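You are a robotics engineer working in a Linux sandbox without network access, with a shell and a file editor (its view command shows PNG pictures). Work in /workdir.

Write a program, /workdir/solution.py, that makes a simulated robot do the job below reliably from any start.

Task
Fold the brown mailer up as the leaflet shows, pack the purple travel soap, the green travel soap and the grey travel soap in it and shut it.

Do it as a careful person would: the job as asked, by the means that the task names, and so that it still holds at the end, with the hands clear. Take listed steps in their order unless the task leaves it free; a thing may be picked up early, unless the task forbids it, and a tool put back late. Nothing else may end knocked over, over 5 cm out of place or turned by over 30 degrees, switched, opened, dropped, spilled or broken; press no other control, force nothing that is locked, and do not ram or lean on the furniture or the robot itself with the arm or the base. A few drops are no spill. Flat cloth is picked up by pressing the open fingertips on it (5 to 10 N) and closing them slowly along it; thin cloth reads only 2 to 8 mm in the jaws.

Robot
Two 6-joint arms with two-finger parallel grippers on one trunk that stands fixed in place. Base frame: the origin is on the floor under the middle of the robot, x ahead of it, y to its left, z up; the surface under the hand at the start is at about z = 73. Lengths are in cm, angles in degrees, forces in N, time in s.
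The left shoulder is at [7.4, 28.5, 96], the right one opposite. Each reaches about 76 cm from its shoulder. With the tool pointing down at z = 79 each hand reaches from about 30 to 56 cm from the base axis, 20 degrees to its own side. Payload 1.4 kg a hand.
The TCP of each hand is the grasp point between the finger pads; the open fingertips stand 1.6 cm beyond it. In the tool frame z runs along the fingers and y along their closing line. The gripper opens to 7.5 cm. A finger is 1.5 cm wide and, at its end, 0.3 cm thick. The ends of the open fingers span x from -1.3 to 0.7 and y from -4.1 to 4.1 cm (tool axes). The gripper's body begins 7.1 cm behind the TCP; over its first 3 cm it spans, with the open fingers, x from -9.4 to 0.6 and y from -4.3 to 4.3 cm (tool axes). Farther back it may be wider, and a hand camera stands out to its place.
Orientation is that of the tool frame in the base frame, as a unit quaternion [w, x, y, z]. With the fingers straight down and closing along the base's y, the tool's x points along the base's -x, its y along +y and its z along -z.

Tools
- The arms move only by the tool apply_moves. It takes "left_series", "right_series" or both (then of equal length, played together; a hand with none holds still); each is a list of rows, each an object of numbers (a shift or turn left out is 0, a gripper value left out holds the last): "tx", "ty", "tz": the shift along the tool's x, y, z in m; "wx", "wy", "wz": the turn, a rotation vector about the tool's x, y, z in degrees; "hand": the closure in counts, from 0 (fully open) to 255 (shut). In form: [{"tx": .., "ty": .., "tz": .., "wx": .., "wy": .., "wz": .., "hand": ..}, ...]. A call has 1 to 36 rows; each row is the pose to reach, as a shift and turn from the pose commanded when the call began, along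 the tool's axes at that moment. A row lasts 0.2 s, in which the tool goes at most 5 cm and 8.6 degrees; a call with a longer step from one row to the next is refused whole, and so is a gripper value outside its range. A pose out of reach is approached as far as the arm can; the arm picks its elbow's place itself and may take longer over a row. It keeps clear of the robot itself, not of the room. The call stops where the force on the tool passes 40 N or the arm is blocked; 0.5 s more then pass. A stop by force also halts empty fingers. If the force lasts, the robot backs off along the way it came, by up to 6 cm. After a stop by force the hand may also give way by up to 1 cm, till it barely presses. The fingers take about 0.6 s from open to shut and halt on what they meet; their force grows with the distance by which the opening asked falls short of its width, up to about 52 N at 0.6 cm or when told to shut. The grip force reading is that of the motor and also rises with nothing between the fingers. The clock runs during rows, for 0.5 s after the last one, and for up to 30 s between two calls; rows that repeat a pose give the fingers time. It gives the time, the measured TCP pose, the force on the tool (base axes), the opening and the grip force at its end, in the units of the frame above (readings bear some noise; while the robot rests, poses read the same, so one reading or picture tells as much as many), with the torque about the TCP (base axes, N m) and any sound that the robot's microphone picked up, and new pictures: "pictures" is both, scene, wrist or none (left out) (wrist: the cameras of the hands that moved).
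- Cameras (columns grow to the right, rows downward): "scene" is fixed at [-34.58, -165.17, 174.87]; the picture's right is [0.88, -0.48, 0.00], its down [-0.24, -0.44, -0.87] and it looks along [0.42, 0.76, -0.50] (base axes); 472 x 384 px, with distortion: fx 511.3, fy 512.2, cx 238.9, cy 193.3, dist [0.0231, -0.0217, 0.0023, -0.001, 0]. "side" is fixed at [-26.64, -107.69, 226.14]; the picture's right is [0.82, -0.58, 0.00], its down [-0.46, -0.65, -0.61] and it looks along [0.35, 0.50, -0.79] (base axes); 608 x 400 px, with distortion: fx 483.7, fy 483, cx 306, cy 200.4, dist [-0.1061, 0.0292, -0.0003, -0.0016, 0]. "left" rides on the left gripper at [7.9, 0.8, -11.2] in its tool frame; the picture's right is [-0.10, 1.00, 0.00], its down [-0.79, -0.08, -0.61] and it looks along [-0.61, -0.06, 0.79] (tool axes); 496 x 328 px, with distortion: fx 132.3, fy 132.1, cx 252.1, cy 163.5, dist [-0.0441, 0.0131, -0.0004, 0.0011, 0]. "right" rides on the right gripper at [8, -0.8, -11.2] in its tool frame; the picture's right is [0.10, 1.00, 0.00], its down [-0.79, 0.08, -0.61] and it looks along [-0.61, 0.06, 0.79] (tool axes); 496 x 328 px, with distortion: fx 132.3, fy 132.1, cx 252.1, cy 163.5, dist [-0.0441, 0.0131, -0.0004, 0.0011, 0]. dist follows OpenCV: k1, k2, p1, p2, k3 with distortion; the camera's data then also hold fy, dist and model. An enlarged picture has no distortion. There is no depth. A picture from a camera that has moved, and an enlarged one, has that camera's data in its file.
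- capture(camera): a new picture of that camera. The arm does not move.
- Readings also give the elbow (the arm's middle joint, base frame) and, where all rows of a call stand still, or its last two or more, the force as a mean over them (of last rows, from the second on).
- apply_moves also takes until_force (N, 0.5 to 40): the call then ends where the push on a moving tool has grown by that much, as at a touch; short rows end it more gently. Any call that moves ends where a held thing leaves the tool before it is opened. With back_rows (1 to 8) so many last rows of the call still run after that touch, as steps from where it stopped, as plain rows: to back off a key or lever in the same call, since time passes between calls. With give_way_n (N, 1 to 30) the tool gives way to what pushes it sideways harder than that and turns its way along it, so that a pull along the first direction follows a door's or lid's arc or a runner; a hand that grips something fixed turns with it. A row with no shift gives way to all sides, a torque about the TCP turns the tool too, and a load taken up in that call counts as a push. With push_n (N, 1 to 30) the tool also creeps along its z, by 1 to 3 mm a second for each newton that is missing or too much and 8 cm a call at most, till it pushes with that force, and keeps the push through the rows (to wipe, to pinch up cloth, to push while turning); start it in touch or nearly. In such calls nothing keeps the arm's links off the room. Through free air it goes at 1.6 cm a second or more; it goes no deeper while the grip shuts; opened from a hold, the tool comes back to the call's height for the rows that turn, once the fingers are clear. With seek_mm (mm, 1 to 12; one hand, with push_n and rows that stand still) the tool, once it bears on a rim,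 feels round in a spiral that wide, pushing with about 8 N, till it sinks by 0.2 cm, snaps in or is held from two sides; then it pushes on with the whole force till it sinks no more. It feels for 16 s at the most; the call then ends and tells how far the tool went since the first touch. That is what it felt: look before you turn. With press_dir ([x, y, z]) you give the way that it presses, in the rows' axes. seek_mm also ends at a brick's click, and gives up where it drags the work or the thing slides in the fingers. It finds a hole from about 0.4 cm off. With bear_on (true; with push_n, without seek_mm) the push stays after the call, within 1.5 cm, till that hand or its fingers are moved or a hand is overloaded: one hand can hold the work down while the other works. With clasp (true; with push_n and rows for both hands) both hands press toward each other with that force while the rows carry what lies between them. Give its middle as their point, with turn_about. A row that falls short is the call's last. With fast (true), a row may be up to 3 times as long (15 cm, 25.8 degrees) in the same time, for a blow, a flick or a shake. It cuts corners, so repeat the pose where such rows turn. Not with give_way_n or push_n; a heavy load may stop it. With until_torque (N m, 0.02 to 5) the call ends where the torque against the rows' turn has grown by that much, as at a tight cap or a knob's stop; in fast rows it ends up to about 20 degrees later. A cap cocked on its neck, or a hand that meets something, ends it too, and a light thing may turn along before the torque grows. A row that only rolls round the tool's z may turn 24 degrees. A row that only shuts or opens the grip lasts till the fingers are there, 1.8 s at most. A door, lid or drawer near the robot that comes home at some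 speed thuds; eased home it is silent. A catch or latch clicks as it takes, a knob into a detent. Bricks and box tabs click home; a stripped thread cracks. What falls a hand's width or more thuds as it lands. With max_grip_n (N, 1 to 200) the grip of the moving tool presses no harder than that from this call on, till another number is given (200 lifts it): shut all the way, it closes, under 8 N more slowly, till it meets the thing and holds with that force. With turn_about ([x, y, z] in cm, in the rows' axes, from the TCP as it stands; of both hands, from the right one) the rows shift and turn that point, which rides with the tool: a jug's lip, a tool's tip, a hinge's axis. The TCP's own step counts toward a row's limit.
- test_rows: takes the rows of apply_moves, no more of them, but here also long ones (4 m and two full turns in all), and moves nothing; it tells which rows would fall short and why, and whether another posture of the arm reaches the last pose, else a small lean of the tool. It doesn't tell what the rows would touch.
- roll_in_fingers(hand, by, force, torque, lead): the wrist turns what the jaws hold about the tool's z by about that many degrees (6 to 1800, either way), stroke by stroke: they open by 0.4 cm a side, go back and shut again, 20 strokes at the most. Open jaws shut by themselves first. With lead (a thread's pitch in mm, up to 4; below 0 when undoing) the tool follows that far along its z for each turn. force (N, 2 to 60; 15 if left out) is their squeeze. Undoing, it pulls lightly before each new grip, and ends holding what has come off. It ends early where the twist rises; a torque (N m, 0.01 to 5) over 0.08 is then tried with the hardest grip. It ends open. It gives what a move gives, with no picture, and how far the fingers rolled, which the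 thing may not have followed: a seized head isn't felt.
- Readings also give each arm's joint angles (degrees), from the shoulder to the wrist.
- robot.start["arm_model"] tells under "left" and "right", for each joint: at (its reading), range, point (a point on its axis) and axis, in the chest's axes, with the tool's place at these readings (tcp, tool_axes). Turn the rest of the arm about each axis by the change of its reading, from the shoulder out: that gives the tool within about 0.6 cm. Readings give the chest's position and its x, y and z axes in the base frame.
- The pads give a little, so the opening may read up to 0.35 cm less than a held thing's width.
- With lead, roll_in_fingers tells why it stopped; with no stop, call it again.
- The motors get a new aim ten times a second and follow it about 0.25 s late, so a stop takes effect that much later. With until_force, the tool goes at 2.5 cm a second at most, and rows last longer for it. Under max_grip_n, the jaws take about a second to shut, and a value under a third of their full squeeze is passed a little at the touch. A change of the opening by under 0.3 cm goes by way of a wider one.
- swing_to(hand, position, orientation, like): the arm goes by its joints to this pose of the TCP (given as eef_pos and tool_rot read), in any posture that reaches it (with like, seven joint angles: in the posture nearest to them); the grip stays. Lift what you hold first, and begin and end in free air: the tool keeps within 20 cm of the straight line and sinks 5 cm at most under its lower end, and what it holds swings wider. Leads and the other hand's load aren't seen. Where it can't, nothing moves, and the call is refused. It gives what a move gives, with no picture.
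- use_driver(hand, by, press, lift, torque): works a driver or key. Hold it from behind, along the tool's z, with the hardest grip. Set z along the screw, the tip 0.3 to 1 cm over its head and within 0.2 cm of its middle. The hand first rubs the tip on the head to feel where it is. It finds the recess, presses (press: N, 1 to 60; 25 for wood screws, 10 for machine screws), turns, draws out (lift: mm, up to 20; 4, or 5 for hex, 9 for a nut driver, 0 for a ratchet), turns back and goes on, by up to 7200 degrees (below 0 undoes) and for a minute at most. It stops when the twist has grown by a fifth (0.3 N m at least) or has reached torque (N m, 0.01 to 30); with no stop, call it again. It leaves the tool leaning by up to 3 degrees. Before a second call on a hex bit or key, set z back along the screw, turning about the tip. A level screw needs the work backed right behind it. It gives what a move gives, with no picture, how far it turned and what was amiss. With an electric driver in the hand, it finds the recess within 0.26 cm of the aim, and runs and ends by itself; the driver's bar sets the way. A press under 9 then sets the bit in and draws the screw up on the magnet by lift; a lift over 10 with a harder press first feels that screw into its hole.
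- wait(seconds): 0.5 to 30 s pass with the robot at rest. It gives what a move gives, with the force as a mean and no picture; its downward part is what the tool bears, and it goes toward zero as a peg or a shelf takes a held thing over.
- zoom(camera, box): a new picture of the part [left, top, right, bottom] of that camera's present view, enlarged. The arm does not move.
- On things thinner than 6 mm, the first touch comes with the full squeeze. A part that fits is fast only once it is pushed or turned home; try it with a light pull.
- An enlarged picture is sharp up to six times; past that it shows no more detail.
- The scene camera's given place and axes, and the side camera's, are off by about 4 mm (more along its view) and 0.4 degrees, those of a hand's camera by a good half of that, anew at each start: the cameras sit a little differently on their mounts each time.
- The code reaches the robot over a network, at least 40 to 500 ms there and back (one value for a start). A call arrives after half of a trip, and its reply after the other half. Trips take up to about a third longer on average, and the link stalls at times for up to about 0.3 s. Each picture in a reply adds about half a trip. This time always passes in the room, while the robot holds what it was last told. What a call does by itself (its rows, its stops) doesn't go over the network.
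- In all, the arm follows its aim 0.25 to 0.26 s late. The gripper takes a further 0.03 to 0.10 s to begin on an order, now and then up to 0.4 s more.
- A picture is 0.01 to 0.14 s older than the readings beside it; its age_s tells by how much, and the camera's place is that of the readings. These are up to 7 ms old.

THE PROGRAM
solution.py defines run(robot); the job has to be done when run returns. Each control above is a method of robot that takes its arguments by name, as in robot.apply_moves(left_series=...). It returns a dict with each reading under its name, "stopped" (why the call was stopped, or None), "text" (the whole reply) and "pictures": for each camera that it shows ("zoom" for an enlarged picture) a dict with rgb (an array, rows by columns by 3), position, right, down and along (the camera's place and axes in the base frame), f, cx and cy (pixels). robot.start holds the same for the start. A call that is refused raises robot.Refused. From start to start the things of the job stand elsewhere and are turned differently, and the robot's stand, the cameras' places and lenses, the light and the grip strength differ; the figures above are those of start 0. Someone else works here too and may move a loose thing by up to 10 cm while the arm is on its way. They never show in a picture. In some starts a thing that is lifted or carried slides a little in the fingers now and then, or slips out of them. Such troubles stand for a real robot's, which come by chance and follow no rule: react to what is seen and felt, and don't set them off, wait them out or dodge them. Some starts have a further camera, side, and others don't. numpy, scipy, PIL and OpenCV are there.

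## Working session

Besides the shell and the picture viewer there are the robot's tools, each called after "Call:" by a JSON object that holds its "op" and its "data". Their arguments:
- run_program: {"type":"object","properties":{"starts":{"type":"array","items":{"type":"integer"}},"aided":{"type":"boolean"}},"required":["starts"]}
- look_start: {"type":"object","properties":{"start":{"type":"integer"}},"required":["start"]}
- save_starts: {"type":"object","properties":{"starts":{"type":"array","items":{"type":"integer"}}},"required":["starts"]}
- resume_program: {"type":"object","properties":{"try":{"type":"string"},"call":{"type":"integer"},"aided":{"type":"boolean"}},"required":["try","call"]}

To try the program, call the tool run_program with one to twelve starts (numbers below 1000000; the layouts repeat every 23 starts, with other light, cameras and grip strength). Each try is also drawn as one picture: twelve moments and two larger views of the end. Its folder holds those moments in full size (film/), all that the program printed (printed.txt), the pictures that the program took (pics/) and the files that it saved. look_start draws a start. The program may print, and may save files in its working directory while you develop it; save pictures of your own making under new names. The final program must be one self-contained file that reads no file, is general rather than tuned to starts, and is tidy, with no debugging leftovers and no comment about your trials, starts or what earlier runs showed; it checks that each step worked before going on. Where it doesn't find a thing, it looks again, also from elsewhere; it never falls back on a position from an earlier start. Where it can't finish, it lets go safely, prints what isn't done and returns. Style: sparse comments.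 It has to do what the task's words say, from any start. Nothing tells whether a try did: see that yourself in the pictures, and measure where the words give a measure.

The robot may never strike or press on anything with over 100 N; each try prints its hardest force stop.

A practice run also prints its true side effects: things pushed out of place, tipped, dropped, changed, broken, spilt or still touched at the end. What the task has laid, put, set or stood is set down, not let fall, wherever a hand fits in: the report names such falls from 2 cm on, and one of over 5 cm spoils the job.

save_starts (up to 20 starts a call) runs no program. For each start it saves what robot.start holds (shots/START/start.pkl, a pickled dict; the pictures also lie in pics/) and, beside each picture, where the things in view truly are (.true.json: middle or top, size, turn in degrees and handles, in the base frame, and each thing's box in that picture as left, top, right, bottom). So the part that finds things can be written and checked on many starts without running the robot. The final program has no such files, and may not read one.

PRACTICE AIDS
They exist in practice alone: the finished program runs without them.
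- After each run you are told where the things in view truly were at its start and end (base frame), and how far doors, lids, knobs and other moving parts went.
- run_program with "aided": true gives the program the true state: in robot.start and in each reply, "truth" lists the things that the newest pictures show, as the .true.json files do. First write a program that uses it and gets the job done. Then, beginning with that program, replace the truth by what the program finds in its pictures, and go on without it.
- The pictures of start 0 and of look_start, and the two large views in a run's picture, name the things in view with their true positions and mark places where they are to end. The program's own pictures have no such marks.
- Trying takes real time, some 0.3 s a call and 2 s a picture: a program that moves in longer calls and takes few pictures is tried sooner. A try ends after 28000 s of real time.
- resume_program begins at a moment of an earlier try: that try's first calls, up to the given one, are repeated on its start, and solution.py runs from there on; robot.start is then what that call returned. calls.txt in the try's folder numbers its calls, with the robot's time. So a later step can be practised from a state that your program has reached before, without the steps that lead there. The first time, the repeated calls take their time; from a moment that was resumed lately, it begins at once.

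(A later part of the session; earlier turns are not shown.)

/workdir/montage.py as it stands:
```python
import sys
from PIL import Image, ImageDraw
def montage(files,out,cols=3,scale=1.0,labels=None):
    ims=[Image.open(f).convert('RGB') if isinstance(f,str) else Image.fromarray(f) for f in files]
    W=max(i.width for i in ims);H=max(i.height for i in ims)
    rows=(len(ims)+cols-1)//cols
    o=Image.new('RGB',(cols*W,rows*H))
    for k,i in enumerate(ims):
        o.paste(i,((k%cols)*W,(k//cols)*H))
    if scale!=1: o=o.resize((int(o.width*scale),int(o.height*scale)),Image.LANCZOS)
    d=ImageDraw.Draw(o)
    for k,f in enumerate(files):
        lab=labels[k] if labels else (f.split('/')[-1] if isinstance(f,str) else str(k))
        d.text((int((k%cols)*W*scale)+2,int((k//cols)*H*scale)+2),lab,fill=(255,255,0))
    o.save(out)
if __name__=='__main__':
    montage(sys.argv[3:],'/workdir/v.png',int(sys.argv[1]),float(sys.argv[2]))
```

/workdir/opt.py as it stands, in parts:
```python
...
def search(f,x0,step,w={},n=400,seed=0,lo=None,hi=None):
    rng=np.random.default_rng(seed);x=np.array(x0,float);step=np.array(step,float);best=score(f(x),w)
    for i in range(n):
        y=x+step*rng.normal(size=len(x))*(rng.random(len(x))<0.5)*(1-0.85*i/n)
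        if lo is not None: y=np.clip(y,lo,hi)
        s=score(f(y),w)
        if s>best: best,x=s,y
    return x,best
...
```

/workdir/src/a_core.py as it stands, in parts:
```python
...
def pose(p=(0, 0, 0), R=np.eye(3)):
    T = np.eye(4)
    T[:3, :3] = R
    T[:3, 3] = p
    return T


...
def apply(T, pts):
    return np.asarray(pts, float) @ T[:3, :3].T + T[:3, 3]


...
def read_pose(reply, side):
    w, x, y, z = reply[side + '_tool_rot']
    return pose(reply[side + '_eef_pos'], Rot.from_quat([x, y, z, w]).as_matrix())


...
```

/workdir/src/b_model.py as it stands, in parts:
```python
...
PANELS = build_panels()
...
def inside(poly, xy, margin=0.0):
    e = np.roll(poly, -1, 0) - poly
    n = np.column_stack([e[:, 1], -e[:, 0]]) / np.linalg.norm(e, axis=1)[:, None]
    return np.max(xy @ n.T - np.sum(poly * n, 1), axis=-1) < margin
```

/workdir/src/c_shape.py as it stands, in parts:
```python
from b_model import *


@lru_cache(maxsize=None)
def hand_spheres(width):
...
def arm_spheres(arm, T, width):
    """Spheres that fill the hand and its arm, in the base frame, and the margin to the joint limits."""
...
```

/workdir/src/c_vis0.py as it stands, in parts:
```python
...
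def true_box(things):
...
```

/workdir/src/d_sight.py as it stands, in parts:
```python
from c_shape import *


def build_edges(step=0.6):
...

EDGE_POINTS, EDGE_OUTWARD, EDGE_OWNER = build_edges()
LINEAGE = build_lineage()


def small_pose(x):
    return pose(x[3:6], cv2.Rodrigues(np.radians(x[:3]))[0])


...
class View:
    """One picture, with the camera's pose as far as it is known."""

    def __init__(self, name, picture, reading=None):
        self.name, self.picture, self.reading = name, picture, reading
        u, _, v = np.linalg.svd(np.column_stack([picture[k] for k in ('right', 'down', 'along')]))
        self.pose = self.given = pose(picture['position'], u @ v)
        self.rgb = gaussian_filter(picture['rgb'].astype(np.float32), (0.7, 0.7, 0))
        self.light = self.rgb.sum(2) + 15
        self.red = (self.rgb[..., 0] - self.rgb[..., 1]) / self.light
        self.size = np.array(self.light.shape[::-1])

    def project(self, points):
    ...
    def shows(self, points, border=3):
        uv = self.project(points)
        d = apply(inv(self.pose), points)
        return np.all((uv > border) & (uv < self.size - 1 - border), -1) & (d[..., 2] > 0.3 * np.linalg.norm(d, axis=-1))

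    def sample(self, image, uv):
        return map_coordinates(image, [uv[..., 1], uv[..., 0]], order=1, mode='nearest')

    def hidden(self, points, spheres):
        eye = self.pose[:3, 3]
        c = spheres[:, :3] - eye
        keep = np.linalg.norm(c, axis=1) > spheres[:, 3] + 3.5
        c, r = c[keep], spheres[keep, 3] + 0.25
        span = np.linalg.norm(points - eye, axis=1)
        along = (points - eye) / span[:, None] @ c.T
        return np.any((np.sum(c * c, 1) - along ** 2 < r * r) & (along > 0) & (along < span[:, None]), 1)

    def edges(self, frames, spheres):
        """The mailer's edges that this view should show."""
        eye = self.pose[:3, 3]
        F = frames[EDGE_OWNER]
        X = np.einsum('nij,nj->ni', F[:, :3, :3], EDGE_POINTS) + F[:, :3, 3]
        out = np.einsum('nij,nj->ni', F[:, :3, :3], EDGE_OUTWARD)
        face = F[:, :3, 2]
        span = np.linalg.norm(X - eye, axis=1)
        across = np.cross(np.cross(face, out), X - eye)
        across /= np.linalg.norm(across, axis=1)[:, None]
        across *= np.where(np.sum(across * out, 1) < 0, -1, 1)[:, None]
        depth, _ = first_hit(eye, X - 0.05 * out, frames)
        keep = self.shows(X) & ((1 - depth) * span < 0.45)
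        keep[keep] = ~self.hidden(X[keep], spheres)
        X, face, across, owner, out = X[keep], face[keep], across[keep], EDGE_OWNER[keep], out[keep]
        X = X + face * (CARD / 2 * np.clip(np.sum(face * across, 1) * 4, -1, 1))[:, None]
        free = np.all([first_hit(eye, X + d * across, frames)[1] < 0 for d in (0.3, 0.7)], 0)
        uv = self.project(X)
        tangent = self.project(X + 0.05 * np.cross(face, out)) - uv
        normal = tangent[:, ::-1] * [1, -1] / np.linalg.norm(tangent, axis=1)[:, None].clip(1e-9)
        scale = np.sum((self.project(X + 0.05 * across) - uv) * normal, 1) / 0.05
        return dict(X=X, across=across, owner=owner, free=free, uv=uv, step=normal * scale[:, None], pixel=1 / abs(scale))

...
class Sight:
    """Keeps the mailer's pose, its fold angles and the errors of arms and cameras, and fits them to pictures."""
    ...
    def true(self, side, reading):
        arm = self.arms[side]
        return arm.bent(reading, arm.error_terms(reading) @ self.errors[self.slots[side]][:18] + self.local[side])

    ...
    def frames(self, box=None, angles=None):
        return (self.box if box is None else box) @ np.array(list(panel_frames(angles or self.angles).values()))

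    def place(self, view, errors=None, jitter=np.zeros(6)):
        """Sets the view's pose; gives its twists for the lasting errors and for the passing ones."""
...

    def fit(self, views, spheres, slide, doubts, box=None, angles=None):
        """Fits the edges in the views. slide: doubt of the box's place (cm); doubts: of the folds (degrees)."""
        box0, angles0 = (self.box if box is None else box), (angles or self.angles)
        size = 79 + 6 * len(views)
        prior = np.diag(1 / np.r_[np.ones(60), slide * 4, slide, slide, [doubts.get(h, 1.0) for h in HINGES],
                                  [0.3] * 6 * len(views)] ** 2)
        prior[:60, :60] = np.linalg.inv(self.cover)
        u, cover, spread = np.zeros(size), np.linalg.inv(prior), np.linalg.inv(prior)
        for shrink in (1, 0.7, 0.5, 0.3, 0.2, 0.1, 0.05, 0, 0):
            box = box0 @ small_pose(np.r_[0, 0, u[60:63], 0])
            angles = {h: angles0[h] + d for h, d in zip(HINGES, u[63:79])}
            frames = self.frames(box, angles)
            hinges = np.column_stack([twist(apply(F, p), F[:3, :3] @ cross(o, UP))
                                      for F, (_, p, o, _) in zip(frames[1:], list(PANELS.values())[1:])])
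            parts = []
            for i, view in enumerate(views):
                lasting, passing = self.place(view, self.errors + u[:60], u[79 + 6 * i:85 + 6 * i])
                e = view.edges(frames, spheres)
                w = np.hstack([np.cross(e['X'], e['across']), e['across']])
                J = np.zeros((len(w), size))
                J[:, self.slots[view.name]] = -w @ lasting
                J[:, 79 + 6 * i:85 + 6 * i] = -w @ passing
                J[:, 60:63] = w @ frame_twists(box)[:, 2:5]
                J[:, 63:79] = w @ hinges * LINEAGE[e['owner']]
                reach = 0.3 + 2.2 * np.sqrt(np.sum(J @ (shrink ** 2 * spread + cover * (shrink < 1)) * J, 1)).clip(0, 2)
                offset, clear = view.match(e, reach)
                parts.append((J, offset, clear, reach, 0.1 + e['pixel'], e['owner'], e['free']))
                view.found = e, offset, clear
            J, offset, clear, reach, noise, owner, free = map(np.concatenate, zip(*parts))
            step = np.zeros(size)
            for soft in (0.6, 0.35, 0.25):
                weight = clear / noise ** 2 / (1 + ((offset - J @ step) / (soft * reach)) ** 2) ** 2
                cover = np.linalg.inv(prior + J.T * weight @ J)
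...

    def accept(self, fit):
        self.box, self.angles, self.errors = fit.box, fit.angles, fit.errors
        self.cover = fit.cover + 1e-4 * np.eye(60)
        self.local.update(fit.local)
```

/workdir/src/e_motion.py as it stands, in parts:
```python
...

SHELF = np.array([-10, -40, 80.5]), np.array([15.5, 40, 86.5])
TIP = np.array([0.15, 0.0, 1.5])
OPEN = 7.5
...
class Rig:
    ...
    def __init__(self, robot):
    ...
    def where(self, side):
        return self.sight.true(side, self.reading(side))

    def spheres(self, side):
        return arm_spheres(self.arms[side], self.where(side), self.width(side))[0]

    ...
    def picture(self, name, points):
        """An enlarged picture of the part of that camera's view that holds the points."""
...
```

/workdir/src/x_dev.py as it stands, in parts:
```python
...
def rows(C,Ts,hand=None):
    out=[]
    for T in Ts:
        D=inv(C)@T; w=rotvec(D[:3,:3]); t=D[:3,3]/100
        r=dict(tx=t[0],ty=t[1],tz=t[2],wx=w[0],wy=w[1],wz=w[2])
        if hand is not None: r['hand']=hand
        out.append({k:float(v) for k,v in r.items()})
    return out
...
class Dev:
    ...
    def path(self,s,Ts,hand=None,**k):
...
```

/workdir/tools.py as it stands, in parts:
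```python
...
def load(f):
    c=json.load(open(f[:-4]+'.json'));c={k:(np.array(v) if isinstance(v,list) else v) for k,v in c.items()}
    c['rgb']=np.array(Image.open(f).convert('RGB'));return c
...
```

View /workdir/v.png

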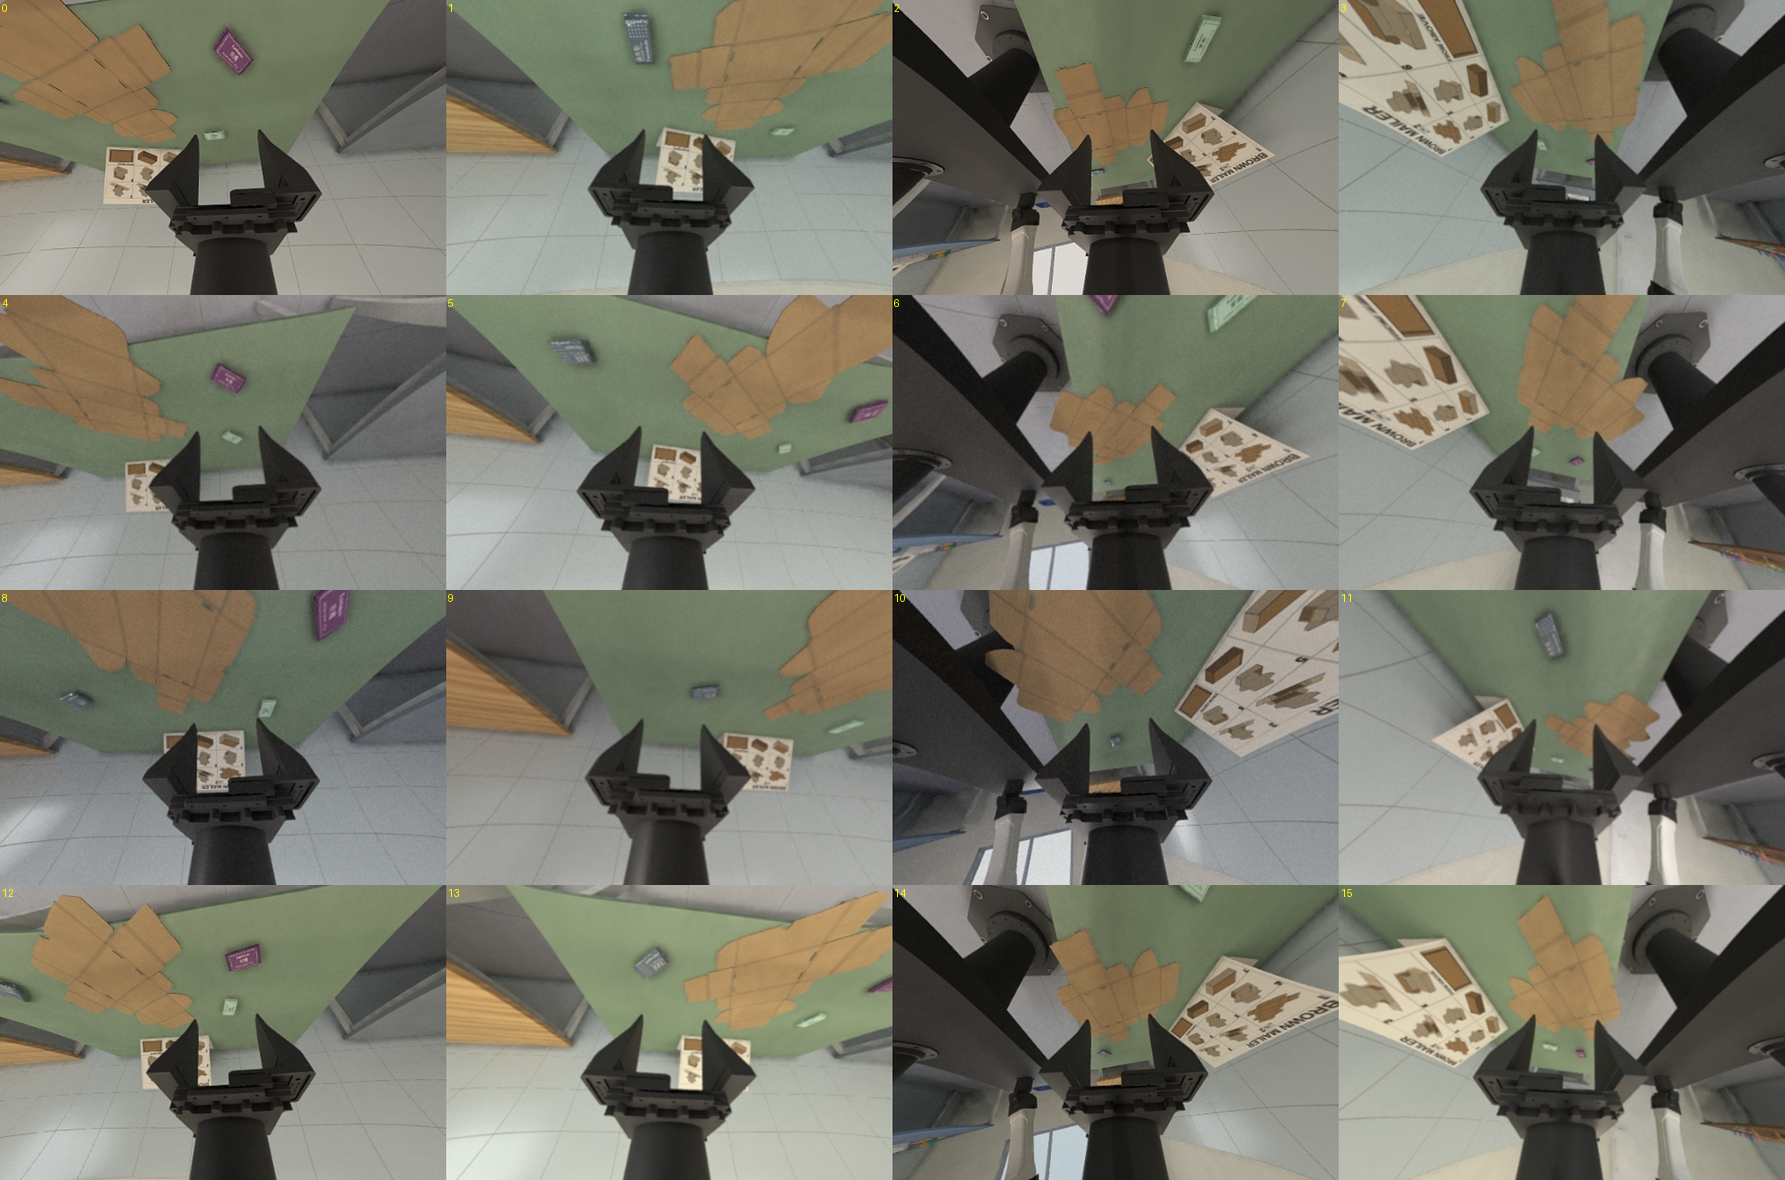

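```bash
cd /workdir; cp -r src src_078; python3 - <<'E'
import re
s=open('src/d_sight.py').read()
s=s.replace('''EDGE_POINTS, EDGE_OUTWARD, EDGE_OWNER = build_edges()
''','''def build_patches(step=2.4):
    xy = np.mgrid[-24:24.1:step, -11.4:30:step].reshape(2, -1).T
    owner, which = np.nonzero([inside(p[3], xy, -0.2) for p in PANELS.values()])
    return np.pad(xy[which], ((0, 0), (0, 1))), owner


def spread(frames, points, owner):
    """Where points of the flat blank lie, with its panels at these frames."""
    return np.einsum('nij,nj->ni', frames[owner, :3, :3], points) + frames[owner, :3, 3]


EDGE_POINTS, EDGE_OUTWARD, EDGE_OWNER = build_edges()
PATCHES = build_patches()
''')
s=s.replace('''    def __init__(self, name, picture, reading=None):
        self.name, self.picture, self.reading = name, picture, reading
''','''    def __init__(self, name, picture, reading, spheres):
        self.name, self.picture, self.reading, self.spheres = name, picture, reading, spheres
        self.jitter = np.zeros(6)
''')
s=s.replace('''        self.size = np''','''        self.blue = (self.rgb[..., 2] - self.rgb[..., 1]) / self.light
        self.size = np''')
s=s.replace('''    def hidden(self, points, spheres):
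        eye = self.pose[:3, 3]
        c = spheres[:, :3] - eye
        keep = np.linalg.norm(c, axis=1) > spheres[:, 3] + 3.5
        c, r = c[keep], spheres[keep, 3] + 0.25
        span = np.linalg.norm(points - eye, axis=1)
        along = (points - eye) / span[:, None] @ c.T
        return np.any((np.sum(c * c, 1) - along ** 2 < r * r) & (along > 0) & (along < span[:, None]), 1)

    def edges(self, frames, spheres):''','''    def clear(self, points):
        """Which of the points are in the picture and not behind the robot."""
        eye = self.pose[:3, 3]
        c = self.spheres[:, :3] - eye
        keep = np.linalg.norm(c, axis=1) > self.spheres[:, 3] + 3.5
        c, r = c[keep].astype(np.float32), self.spheres[keep, 3] + 0.25
        shown = self.shows(points)
        ray = points[shown] - eye
        span = np.linalg.norm(ray, axis=1)[:, None]
        along = (ray / span).astype(np.float32) @ c.T
        behind = np.any((along > np.sqrt(np.sum(c * c, 1) - r * r).astype(np.float32)) & (along < span), 1)
        t = (np.array(SHELF)[:, None] - eye) / np.where(ray == 0, 1e-9, ray)
        shown[shown] = ~behind & (t.min(0).max(1).clip(0) > t.max(0).min(1).clip(None, 1))
        return shown

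    def edges(self, frames):''')
s=s.replace('''        X = np.einsum('nij,nj->ni', F[:, :3, :3], EDGE_POINTS) + F[:, :3, 3]
''','''        X = spread(frames, EDGE_POINTS, EDGE_OWNER)
''')
s=s.replace('''        keep = self.shows(X) & ((1 - depth) * span < 0.45)
        keep[keep] = ~self.hidden(X[keep], spheres)
''','''        keep = self.clear(X) & ((1 - depth) * span < 0.45)
''')
s=s.replace('def fit(self, views, spheres, slide','def fit(self, views, slide').replace('view.edges(frames, spheres)','view.edges(frames)')
s=s.replace('u, cover, spread = ','u, cover, doubt = ').replace('shrink ** 2 * spread','shrink ** 2 * doubt')
s=s.replace('''    def accept(self, fit):''','''    def search(self, views):
        """The mailer's rough pose anywhere on the table, from where the views show card."""
        shape = spread(self.frames(np.eye(4)), *PATCHES)
        low, step = np.array([-15, -70, TABLE]), np.array([1.25, 1.25, 3])
        cells = np.array([90, 113, round(shape[:, 2].max() / 3) + 1])
        points = low + step * np.indices(cells).reshape(3, -1).T
        votes = np.zeros(len(points))
        for view in views:
            self.place(view)
            seen = view.clear(points)
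            votes[seen] += np.where(view.sample(view.card(), view.project(points[seen])) > 0.5, 1, -1)
        votes = gaussian_filter(votes.reshape(cells), (1, 1, 0))
        places = np.mgrid[20:62:1.25, -36:36:1.25, TABLE:TABLE + 1].reshape(3, -1).T
        found = []
        for yaw in range(0, 360, 6):
            index = np.round((places[:, None] + shape @ rot(UP, yaw).T - low) / step).astype(int).clip(0, cells - 1)
            score = votes[tuple(index.T)].mean(0)
            found.append((score.max(), yaw, *places[score.argmax()]))
        _, yaw, *place = max(found)
        return pose(place, rot(UP, yaw))

    def accept(self, fit):''')
s=s.replace('''    def clear(self, points):''','''    def card(self):
        return ((self.red > 0.06) & (self.blue < -0.04)).astype(np.float32)

    def clear(self, points):''')
s=s.replace('''def small_pose''','''def small_pose''').replace("from c_shape import *\n","from c_shape import *\n",1)
open('src/d_sight.py','w').write(s)
s=open('src/c_shape.py').read()
s=s.replace("from b_model import *\n","from b_model import *\n\nSHELF = np.array([-10, -40, 80.5]), np.array([15.5, 40, 86.5])\n")
open('src/c_shape.py','w').write(s)
s=open('src/e_motion.py').read()
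s=s.replace("SHELF = np.array([-10, -40, 80.5]), np.array([15.5, 40, 86.5])\n","")
open('src/e_motion.py','w').write(s)
E
cat > data.py <<'E'
import sys,pickle,json,glob,time;sys.path.insert(0,'/workdir/src')
from d_sight import *
from c_vis0 import true_box
from montage import montage
np.set_printoptions(suppress=True,linewidth=200)
def mk(r,name,arms):
    sp=np.vstack([arm_spheres(arms[s],read_pose(r,s),r[s+'_gripper_width'])[0] for s in SIDES])
    return View(name,r['pictures'][name],read_pose(r,name) if name in SIDES else None,sp)
def things(ts):
    return list({(t['name'],tuple(t.get('centre',t.get('top')))):t for t in ts}.values())
def start_set(s):
    r=pickle.load(open(f'/workdir/shots/{s}/start.pkl','rb'));arms={k:Arm(r,k) for k in SIDES}
    th=things([t for f in glob.glob(f'/workdir/shots/{s}/pics/*.true.json') for t in json.load(open(f))['things']])
    return Sight(arms),[mk(r,n,arms) for n in r['pictures']],th
def survey_set(s):
    o=pickle.load(open(f'/workdir/runs/079_start{s}/survey.pkl','rb'));arms={k:Arm(o[0][0],k) for k in SIDES}
    return Sight(arms),[mk(r,n,arms) for r,_ in o for n in r['pictures']],things([t for _,T in o for t in T])
def hd(B): return np.degrees(np.arctan2(B[1,0],B[0,0]))
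def err(B,T): return np.r_[B[:2,3]-T[:2,3],(hd(B)-hd(T)+180)%360-180].round(1)
E
cat > /tmp/t.py <<'E'
import sys;sys.path.insert(0,'/workdir')
from data import *
out={}
for kind,s in [('v',s) for s in (9,19,8,12,25,44)]+[('s',s) for s in range(40)]:
    S,V,th=(survey_set if kind=='v' else start_set)(s);T=true_box(th);t=time.process_time()
    B=S.search(V);t1=time.process_time();f=S.fit(V,2.0,{},box=B);S.accept(f);f2=S.fit(V,0.5,{})
    print(kind,s,len(V),err(B,T),err(f.box,T),'%.2f %d %.0f'%(f.share,f.good,f.strain),'%.2f'%f2.share,'%.1f %.1f'%(t1-t,time.process_time()-t1))
    S.accept(f);out[kind,s]=S,V,th
pickle.dump(out,open('/tmp/sets.pkl','wb'))
E
python3 /tmp/t.py
```

```text
v 9 12 [0.4 0.3 0.8] [0.3 0.1 0. ] 0.91 2748 13 0.91 0.6 6.4
v 19 12 [ 1.  -1.  -0.4] [-0.5 -0.2  0.1] 0.93 2528 13 0.93 0.7 6.2
v 8 12 [-0.4 -1.   0.8] [-0.1  0.1  0.4] 0.91 2184 10 0.90 0.8 5.4
v 12 9 [-0.2  1.1  1.1] [-0.6  0.1  0.3] 0.92 1792 6 0.92 0.6 4.2
v 25 12 [ 0.3 -0.1  2.3] [-0.3  0.  -0.1] 0.87 2525 7 0.87 0.7 5.9
v 44 12 [ 0.2 -0.2 -0.5] [-0.3  0.   0.1] 0.91 2507 9 0.90 0.7 5.8
s 0 4 [-0.7  1.8  0.2] [ 0.5 -0.  -0. ] 0.91 896 10 0.91 0.6 1.8
s 1 4 [-0.9  1.1 -2.2] [ 0.1  0.1 -0.2] 0.92 971 6 0.92 0.6 1.6
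s 2 4 [ 0.3 -0.1  2.3] [-0.1 -0.4  0.3] 0.87 785 2 0.87 0.5 1.6
s 3 4 [ 0.4  0.1 -1.2] [-0.   0.3  0. ] 0.69 661 3 0.69 0.6 1.6
s 4 4 [ 0.4  1.3 -1.7] [0.3 0.1 0.2] 0.89 925 6 0.89 0.6 1.8
s 5 4 [-0.2 -0.1  1.5] [ 0.8 -0.2 -0.2] 0.93 945 4 0.94 0.5 1.6
s 6 4 [ 0.7 -0.3  0.2] [-0.3  0.4  0.1] 0.89 857 3 0.89 0.5 1.6
s 7 4 [1.4 0.4 1.5] [-0.3 -0.1 -0. ] 0.91 854 3 0.91 0.5 1.8
s 8 4 [-0.5 -1.   0.8] [-0.3  0.5  0.3] 0.90 824 5 0.90 0.8 1.9
s 9 4 [0.4 0.3 0.8] [ 0.5  0.4 -0.1] 0.90 923 5 0.90 0.8 2.0
s 10 4 [-0.7  0.4  2.8] [0.2 0.6 0.4] 0.89 936 5 0.89 0.7 2.1
s 11 4 [-0.4  0.2 -3.2] [0.3 0.  0. ] 0.87 783 7 0.87 0.8 1.9
s 12 3 [-0.2  1.1  1.2] [-0.2  0.2  0.4] 0.92 673 4 0.92 0.7 1.6
s 13 4 [ 1.4 -0.6 -0.9] [-0.5  0.1 -0.2] 0.89 790 5 0.89 0.9 2.0
s 14 4 [0.6 0.6 0.8] [ 0.4  0.4 -0.1] 0.93 908 3 0.93 0.9 2.1
s 15 4 [-0.2  0.5 -0.8] [-0.3 -0.1 -0. ] 0.92 867 5 0.92 0.6 1.8
s 16 4 [ 0.5 -0.8 -1.4] [ 0.  -0.   0.1] 0.90 861 4 0.90 0.8 2.0
s 17 4 [ 0.8  1.2 -0.9] [-0.1 -0.1 -0. ] 0.91 909 8 0.91 0.9 1.8
s 18 4 [-0.  -0.5  0.9] [ 0.8 -0.1 -0.1] 0.89 766 5 0.89 0.8 1.8
s 19 4 [ 1.  -1.  -0.4] [-0.2 -0.3 -0.1] 0.93 867 5 0.93 0.8 1.9
s 20 4 [ 0.4  1.9 -1.7] [-0.3  0.3  0.1] 0.91 854 7 0.90 0.8 2.0
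s 21 4 [-1.  -1.4 -0.5] [-0.2 -0.  -0. ] 0.90 905 4 0.90 0.8 2.1
s 22 4 [-14.9   4.3 -80.3] [-17.    4.7 -76.7] 0.06 28 11 0.06 0.7 1.2
s 23 4 [-0.7  0.6  0.2] [ 1.3  0.1 -0.4] 0.94 1003 7 0.95 0.6 1.8
s 24 4 [ 0.3  1.1 -2.2] [ 0.9 -0.1 -0.1] 0.89 891 4 0.89 0.6 2.0
s 25 4 [ 0.3 -0.1  2.3] [-0.   0.   0.1] 0.87 793 1 0.87 0.6 1.8
s 26 4 [ 0.4  0.2 -1.2] [ 0.3  0.1 -0. ] 0.95 963 2 0.95 0.6 1.8
s 27 4 [ 0.4  1.3 -1.7] [0.2 0.1 0.2] 0.88 763 5 0.89 0.6 1.8
s 28 4 [-0.2  1.1  1.5] [ 0.8  0.3 -0.2] 0.94 921 6 0.94 0.8 2.0
s 29 3 [ 0.7 -0.3  0.2] [-0.1 -0.2 -0.5] 0.72 527 6 0.73 0.8 1.4
s 30 4 [1.4 0.4 1.5] [-0.3  0.2 -0.1] 0.95 976 5 0.95 0.8 1.9
s 31 4 [-0.4  0.3  0.8] [-0.2  0.6 -0. ] 0.90 849 4 0.90 0.6 2.0
s 32 4 [-0.8 -0.9  0.8] [0.  0.1 0.3] 0.87 799 5 0.87 0.7 1.9
s 33 4 [-0.7  0.4  2.8] [-0.   0.5  0.3] 0.90 939 3 0.90 0.6 1.8
s 34 4 [-0.4  1.4 -3.2] [0.3 0.5 0.2] 0.94 984 8 0.94 0.6 1.9
s 35 4 [-0.2 -0.2  1.2] [-0.1 -0.  -0. ] 0.94 984 3 0.95 0.6 2.0
s 36 4 [ 0.1  0.6 -0.8] [-0.2  0.4  0. ] 0.91 878 4 0.91 0.7 1.9
s 37 4 [-0.6 -0.6  0.8] [0.3 0.1 0.2] 0.91 935 2 0.91 0.6 1.9
s 38 4 [ 1.   1.7 -0.8] [0.2 0.2 0.1] 0.88 869 6 0.87 0.6 1.9
s 39 4 [ 0.5 -0.8 -1.4] [0.  0.1 0.2] 0.87 831 5 0.87 0.6 1.8
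```

```bash
cd /workdir; cat > /tmp/t.py <<'E'
import sys;sys.path.insert(0,'/workdir')
from data import *
D=pickle.load(open('/tmp/sets.pkl','rb'));rows={k:[] for k in ('table','card','purple','pale','grey')}
def feat(v,P):
    ok=v.clear(P)
    if ok.mean()<.7: return
    uv=v.project(P[ok]);c=np.stack([v.sample(v.rgb[...,i],uv) for i in range(3)],1)+3
    return np.c_[np.log(c[:,0]/c[:,1]),np.log(c[:,2]/c[:,1]),np.log(c[:,1])]
g=np.mgrid[-3.5:3.6:.5,-1.7:1.8:.5,.8:.9].reshape(3,-1).T
ring=np.array([[9*np.cos(a),7*np.sin(a),-.9] for a in np.arange(0,6.28,.2)])
for (kind,s),(S,V,th) in D.items():
    if s==22: continue
    for v in V:
        S.place(v);ref=None
        for t in th:
            if t['name']=='travel soap':
                F=pose(t['centre'],rot(UP,t['yaw']));a,b=feat(v,apply(F,g)),feat(v,apply(F,ring))
                if a is None or b is None or np.ptp(v.project(apply(F,g)),axis=0).min()<6: continue
                ref=np.median(b,0);d=np.median(a,0)-ref
                k='grey' if t['centre'][1]<0 else 'purple' if d[0]>.45 else 'pale'
                rows[k].append(np.r_[d,(a-ref).std(0)]);rows['table'].append(np.r_[ref,b.std(0)])
        a=feat(v,spread(S.frames(),*PATCHES))
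        if a is not None and ref is not None: rows['card'].append(np.r_[np.median(a,0)-ref,a.std(0)])
for k,r in rows.items():
    print(k,len(r));print(np.percentile(r,[1,10,50,90,99],axis=0).round(2))
S,V,th=D['s',22];S3,V3,_=D['s',3]
montage([v.picture['rgb'] for v in V+V3],'v.png',4,.8)
E
python3 /tmp/t.py
```

```text
table 421
[[-0.17 -0.31  4.61  0.    0.    0.01]
 [-0.13 -0.27  4.71  0.    0.    0.02]
 [-0.09 -0.22  4.86  0.01  0.01  0.03]
 [-0.05 -0.18  5.03  0.09  0.05  0.12]
 [-0.02 -0.13  5.17  0.13  0.09  0.42]]
card 189
[[ 0.28 -0.14 -0.19  0.01  0.01  0.03]
 [ 0.3  -0.13 -0.14  0.01  0.01  0.04]
 [ 0.32 -0.12 -0.09  0.02  0.02  0.1 ]
 [ 0.33 -0.11 -0.03  0.04  0.07  0.22]
 [ 0.33 -0.11  0.    0.06  0.1   0.28]]
purple 31
[[ 0.45  0.45 -0.5   0.04  0.05  0.12]
 [ 0.45  0.45 -0.49  0.05  0.05  0.13]
 [ 0.46  0.47 -0.44  0.06  0.06  0.16]
 [ 0.48  0.48 -0.4   0.07  0.08  0.18]
 [ 0.48  0.49 -0.38  0.08  0.09  0.2 ]]
pale 222
[[-0.03  0.05 -0.63  0.    0.    0.03]
 [-0.02  0.06 -0.42  0.    0.01  0.05]
 [ 0.29  0.3  -0.18  0.03  0.04  0.11]
 [ 0.44  0.44  0.3   0.08  0.08  0.15]
 [ 0.45  0.46  0.33  0.12  0.12  0.3 ]]
grey 168
[[ 0.04  0.17 -0.19  0.01  0.01  0.04]
 [ 0.05  0.19 -0.16  0.01  0.02  0.05]
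 [ 0.06  0.21 -0.1   0.02  0.02  0.07]
 [ 0.08  0.22 -0.02  0.02  0.04  0.14]
 [ 0.12  0.23  0.46  0.03  0.05  0.2 ]]
```

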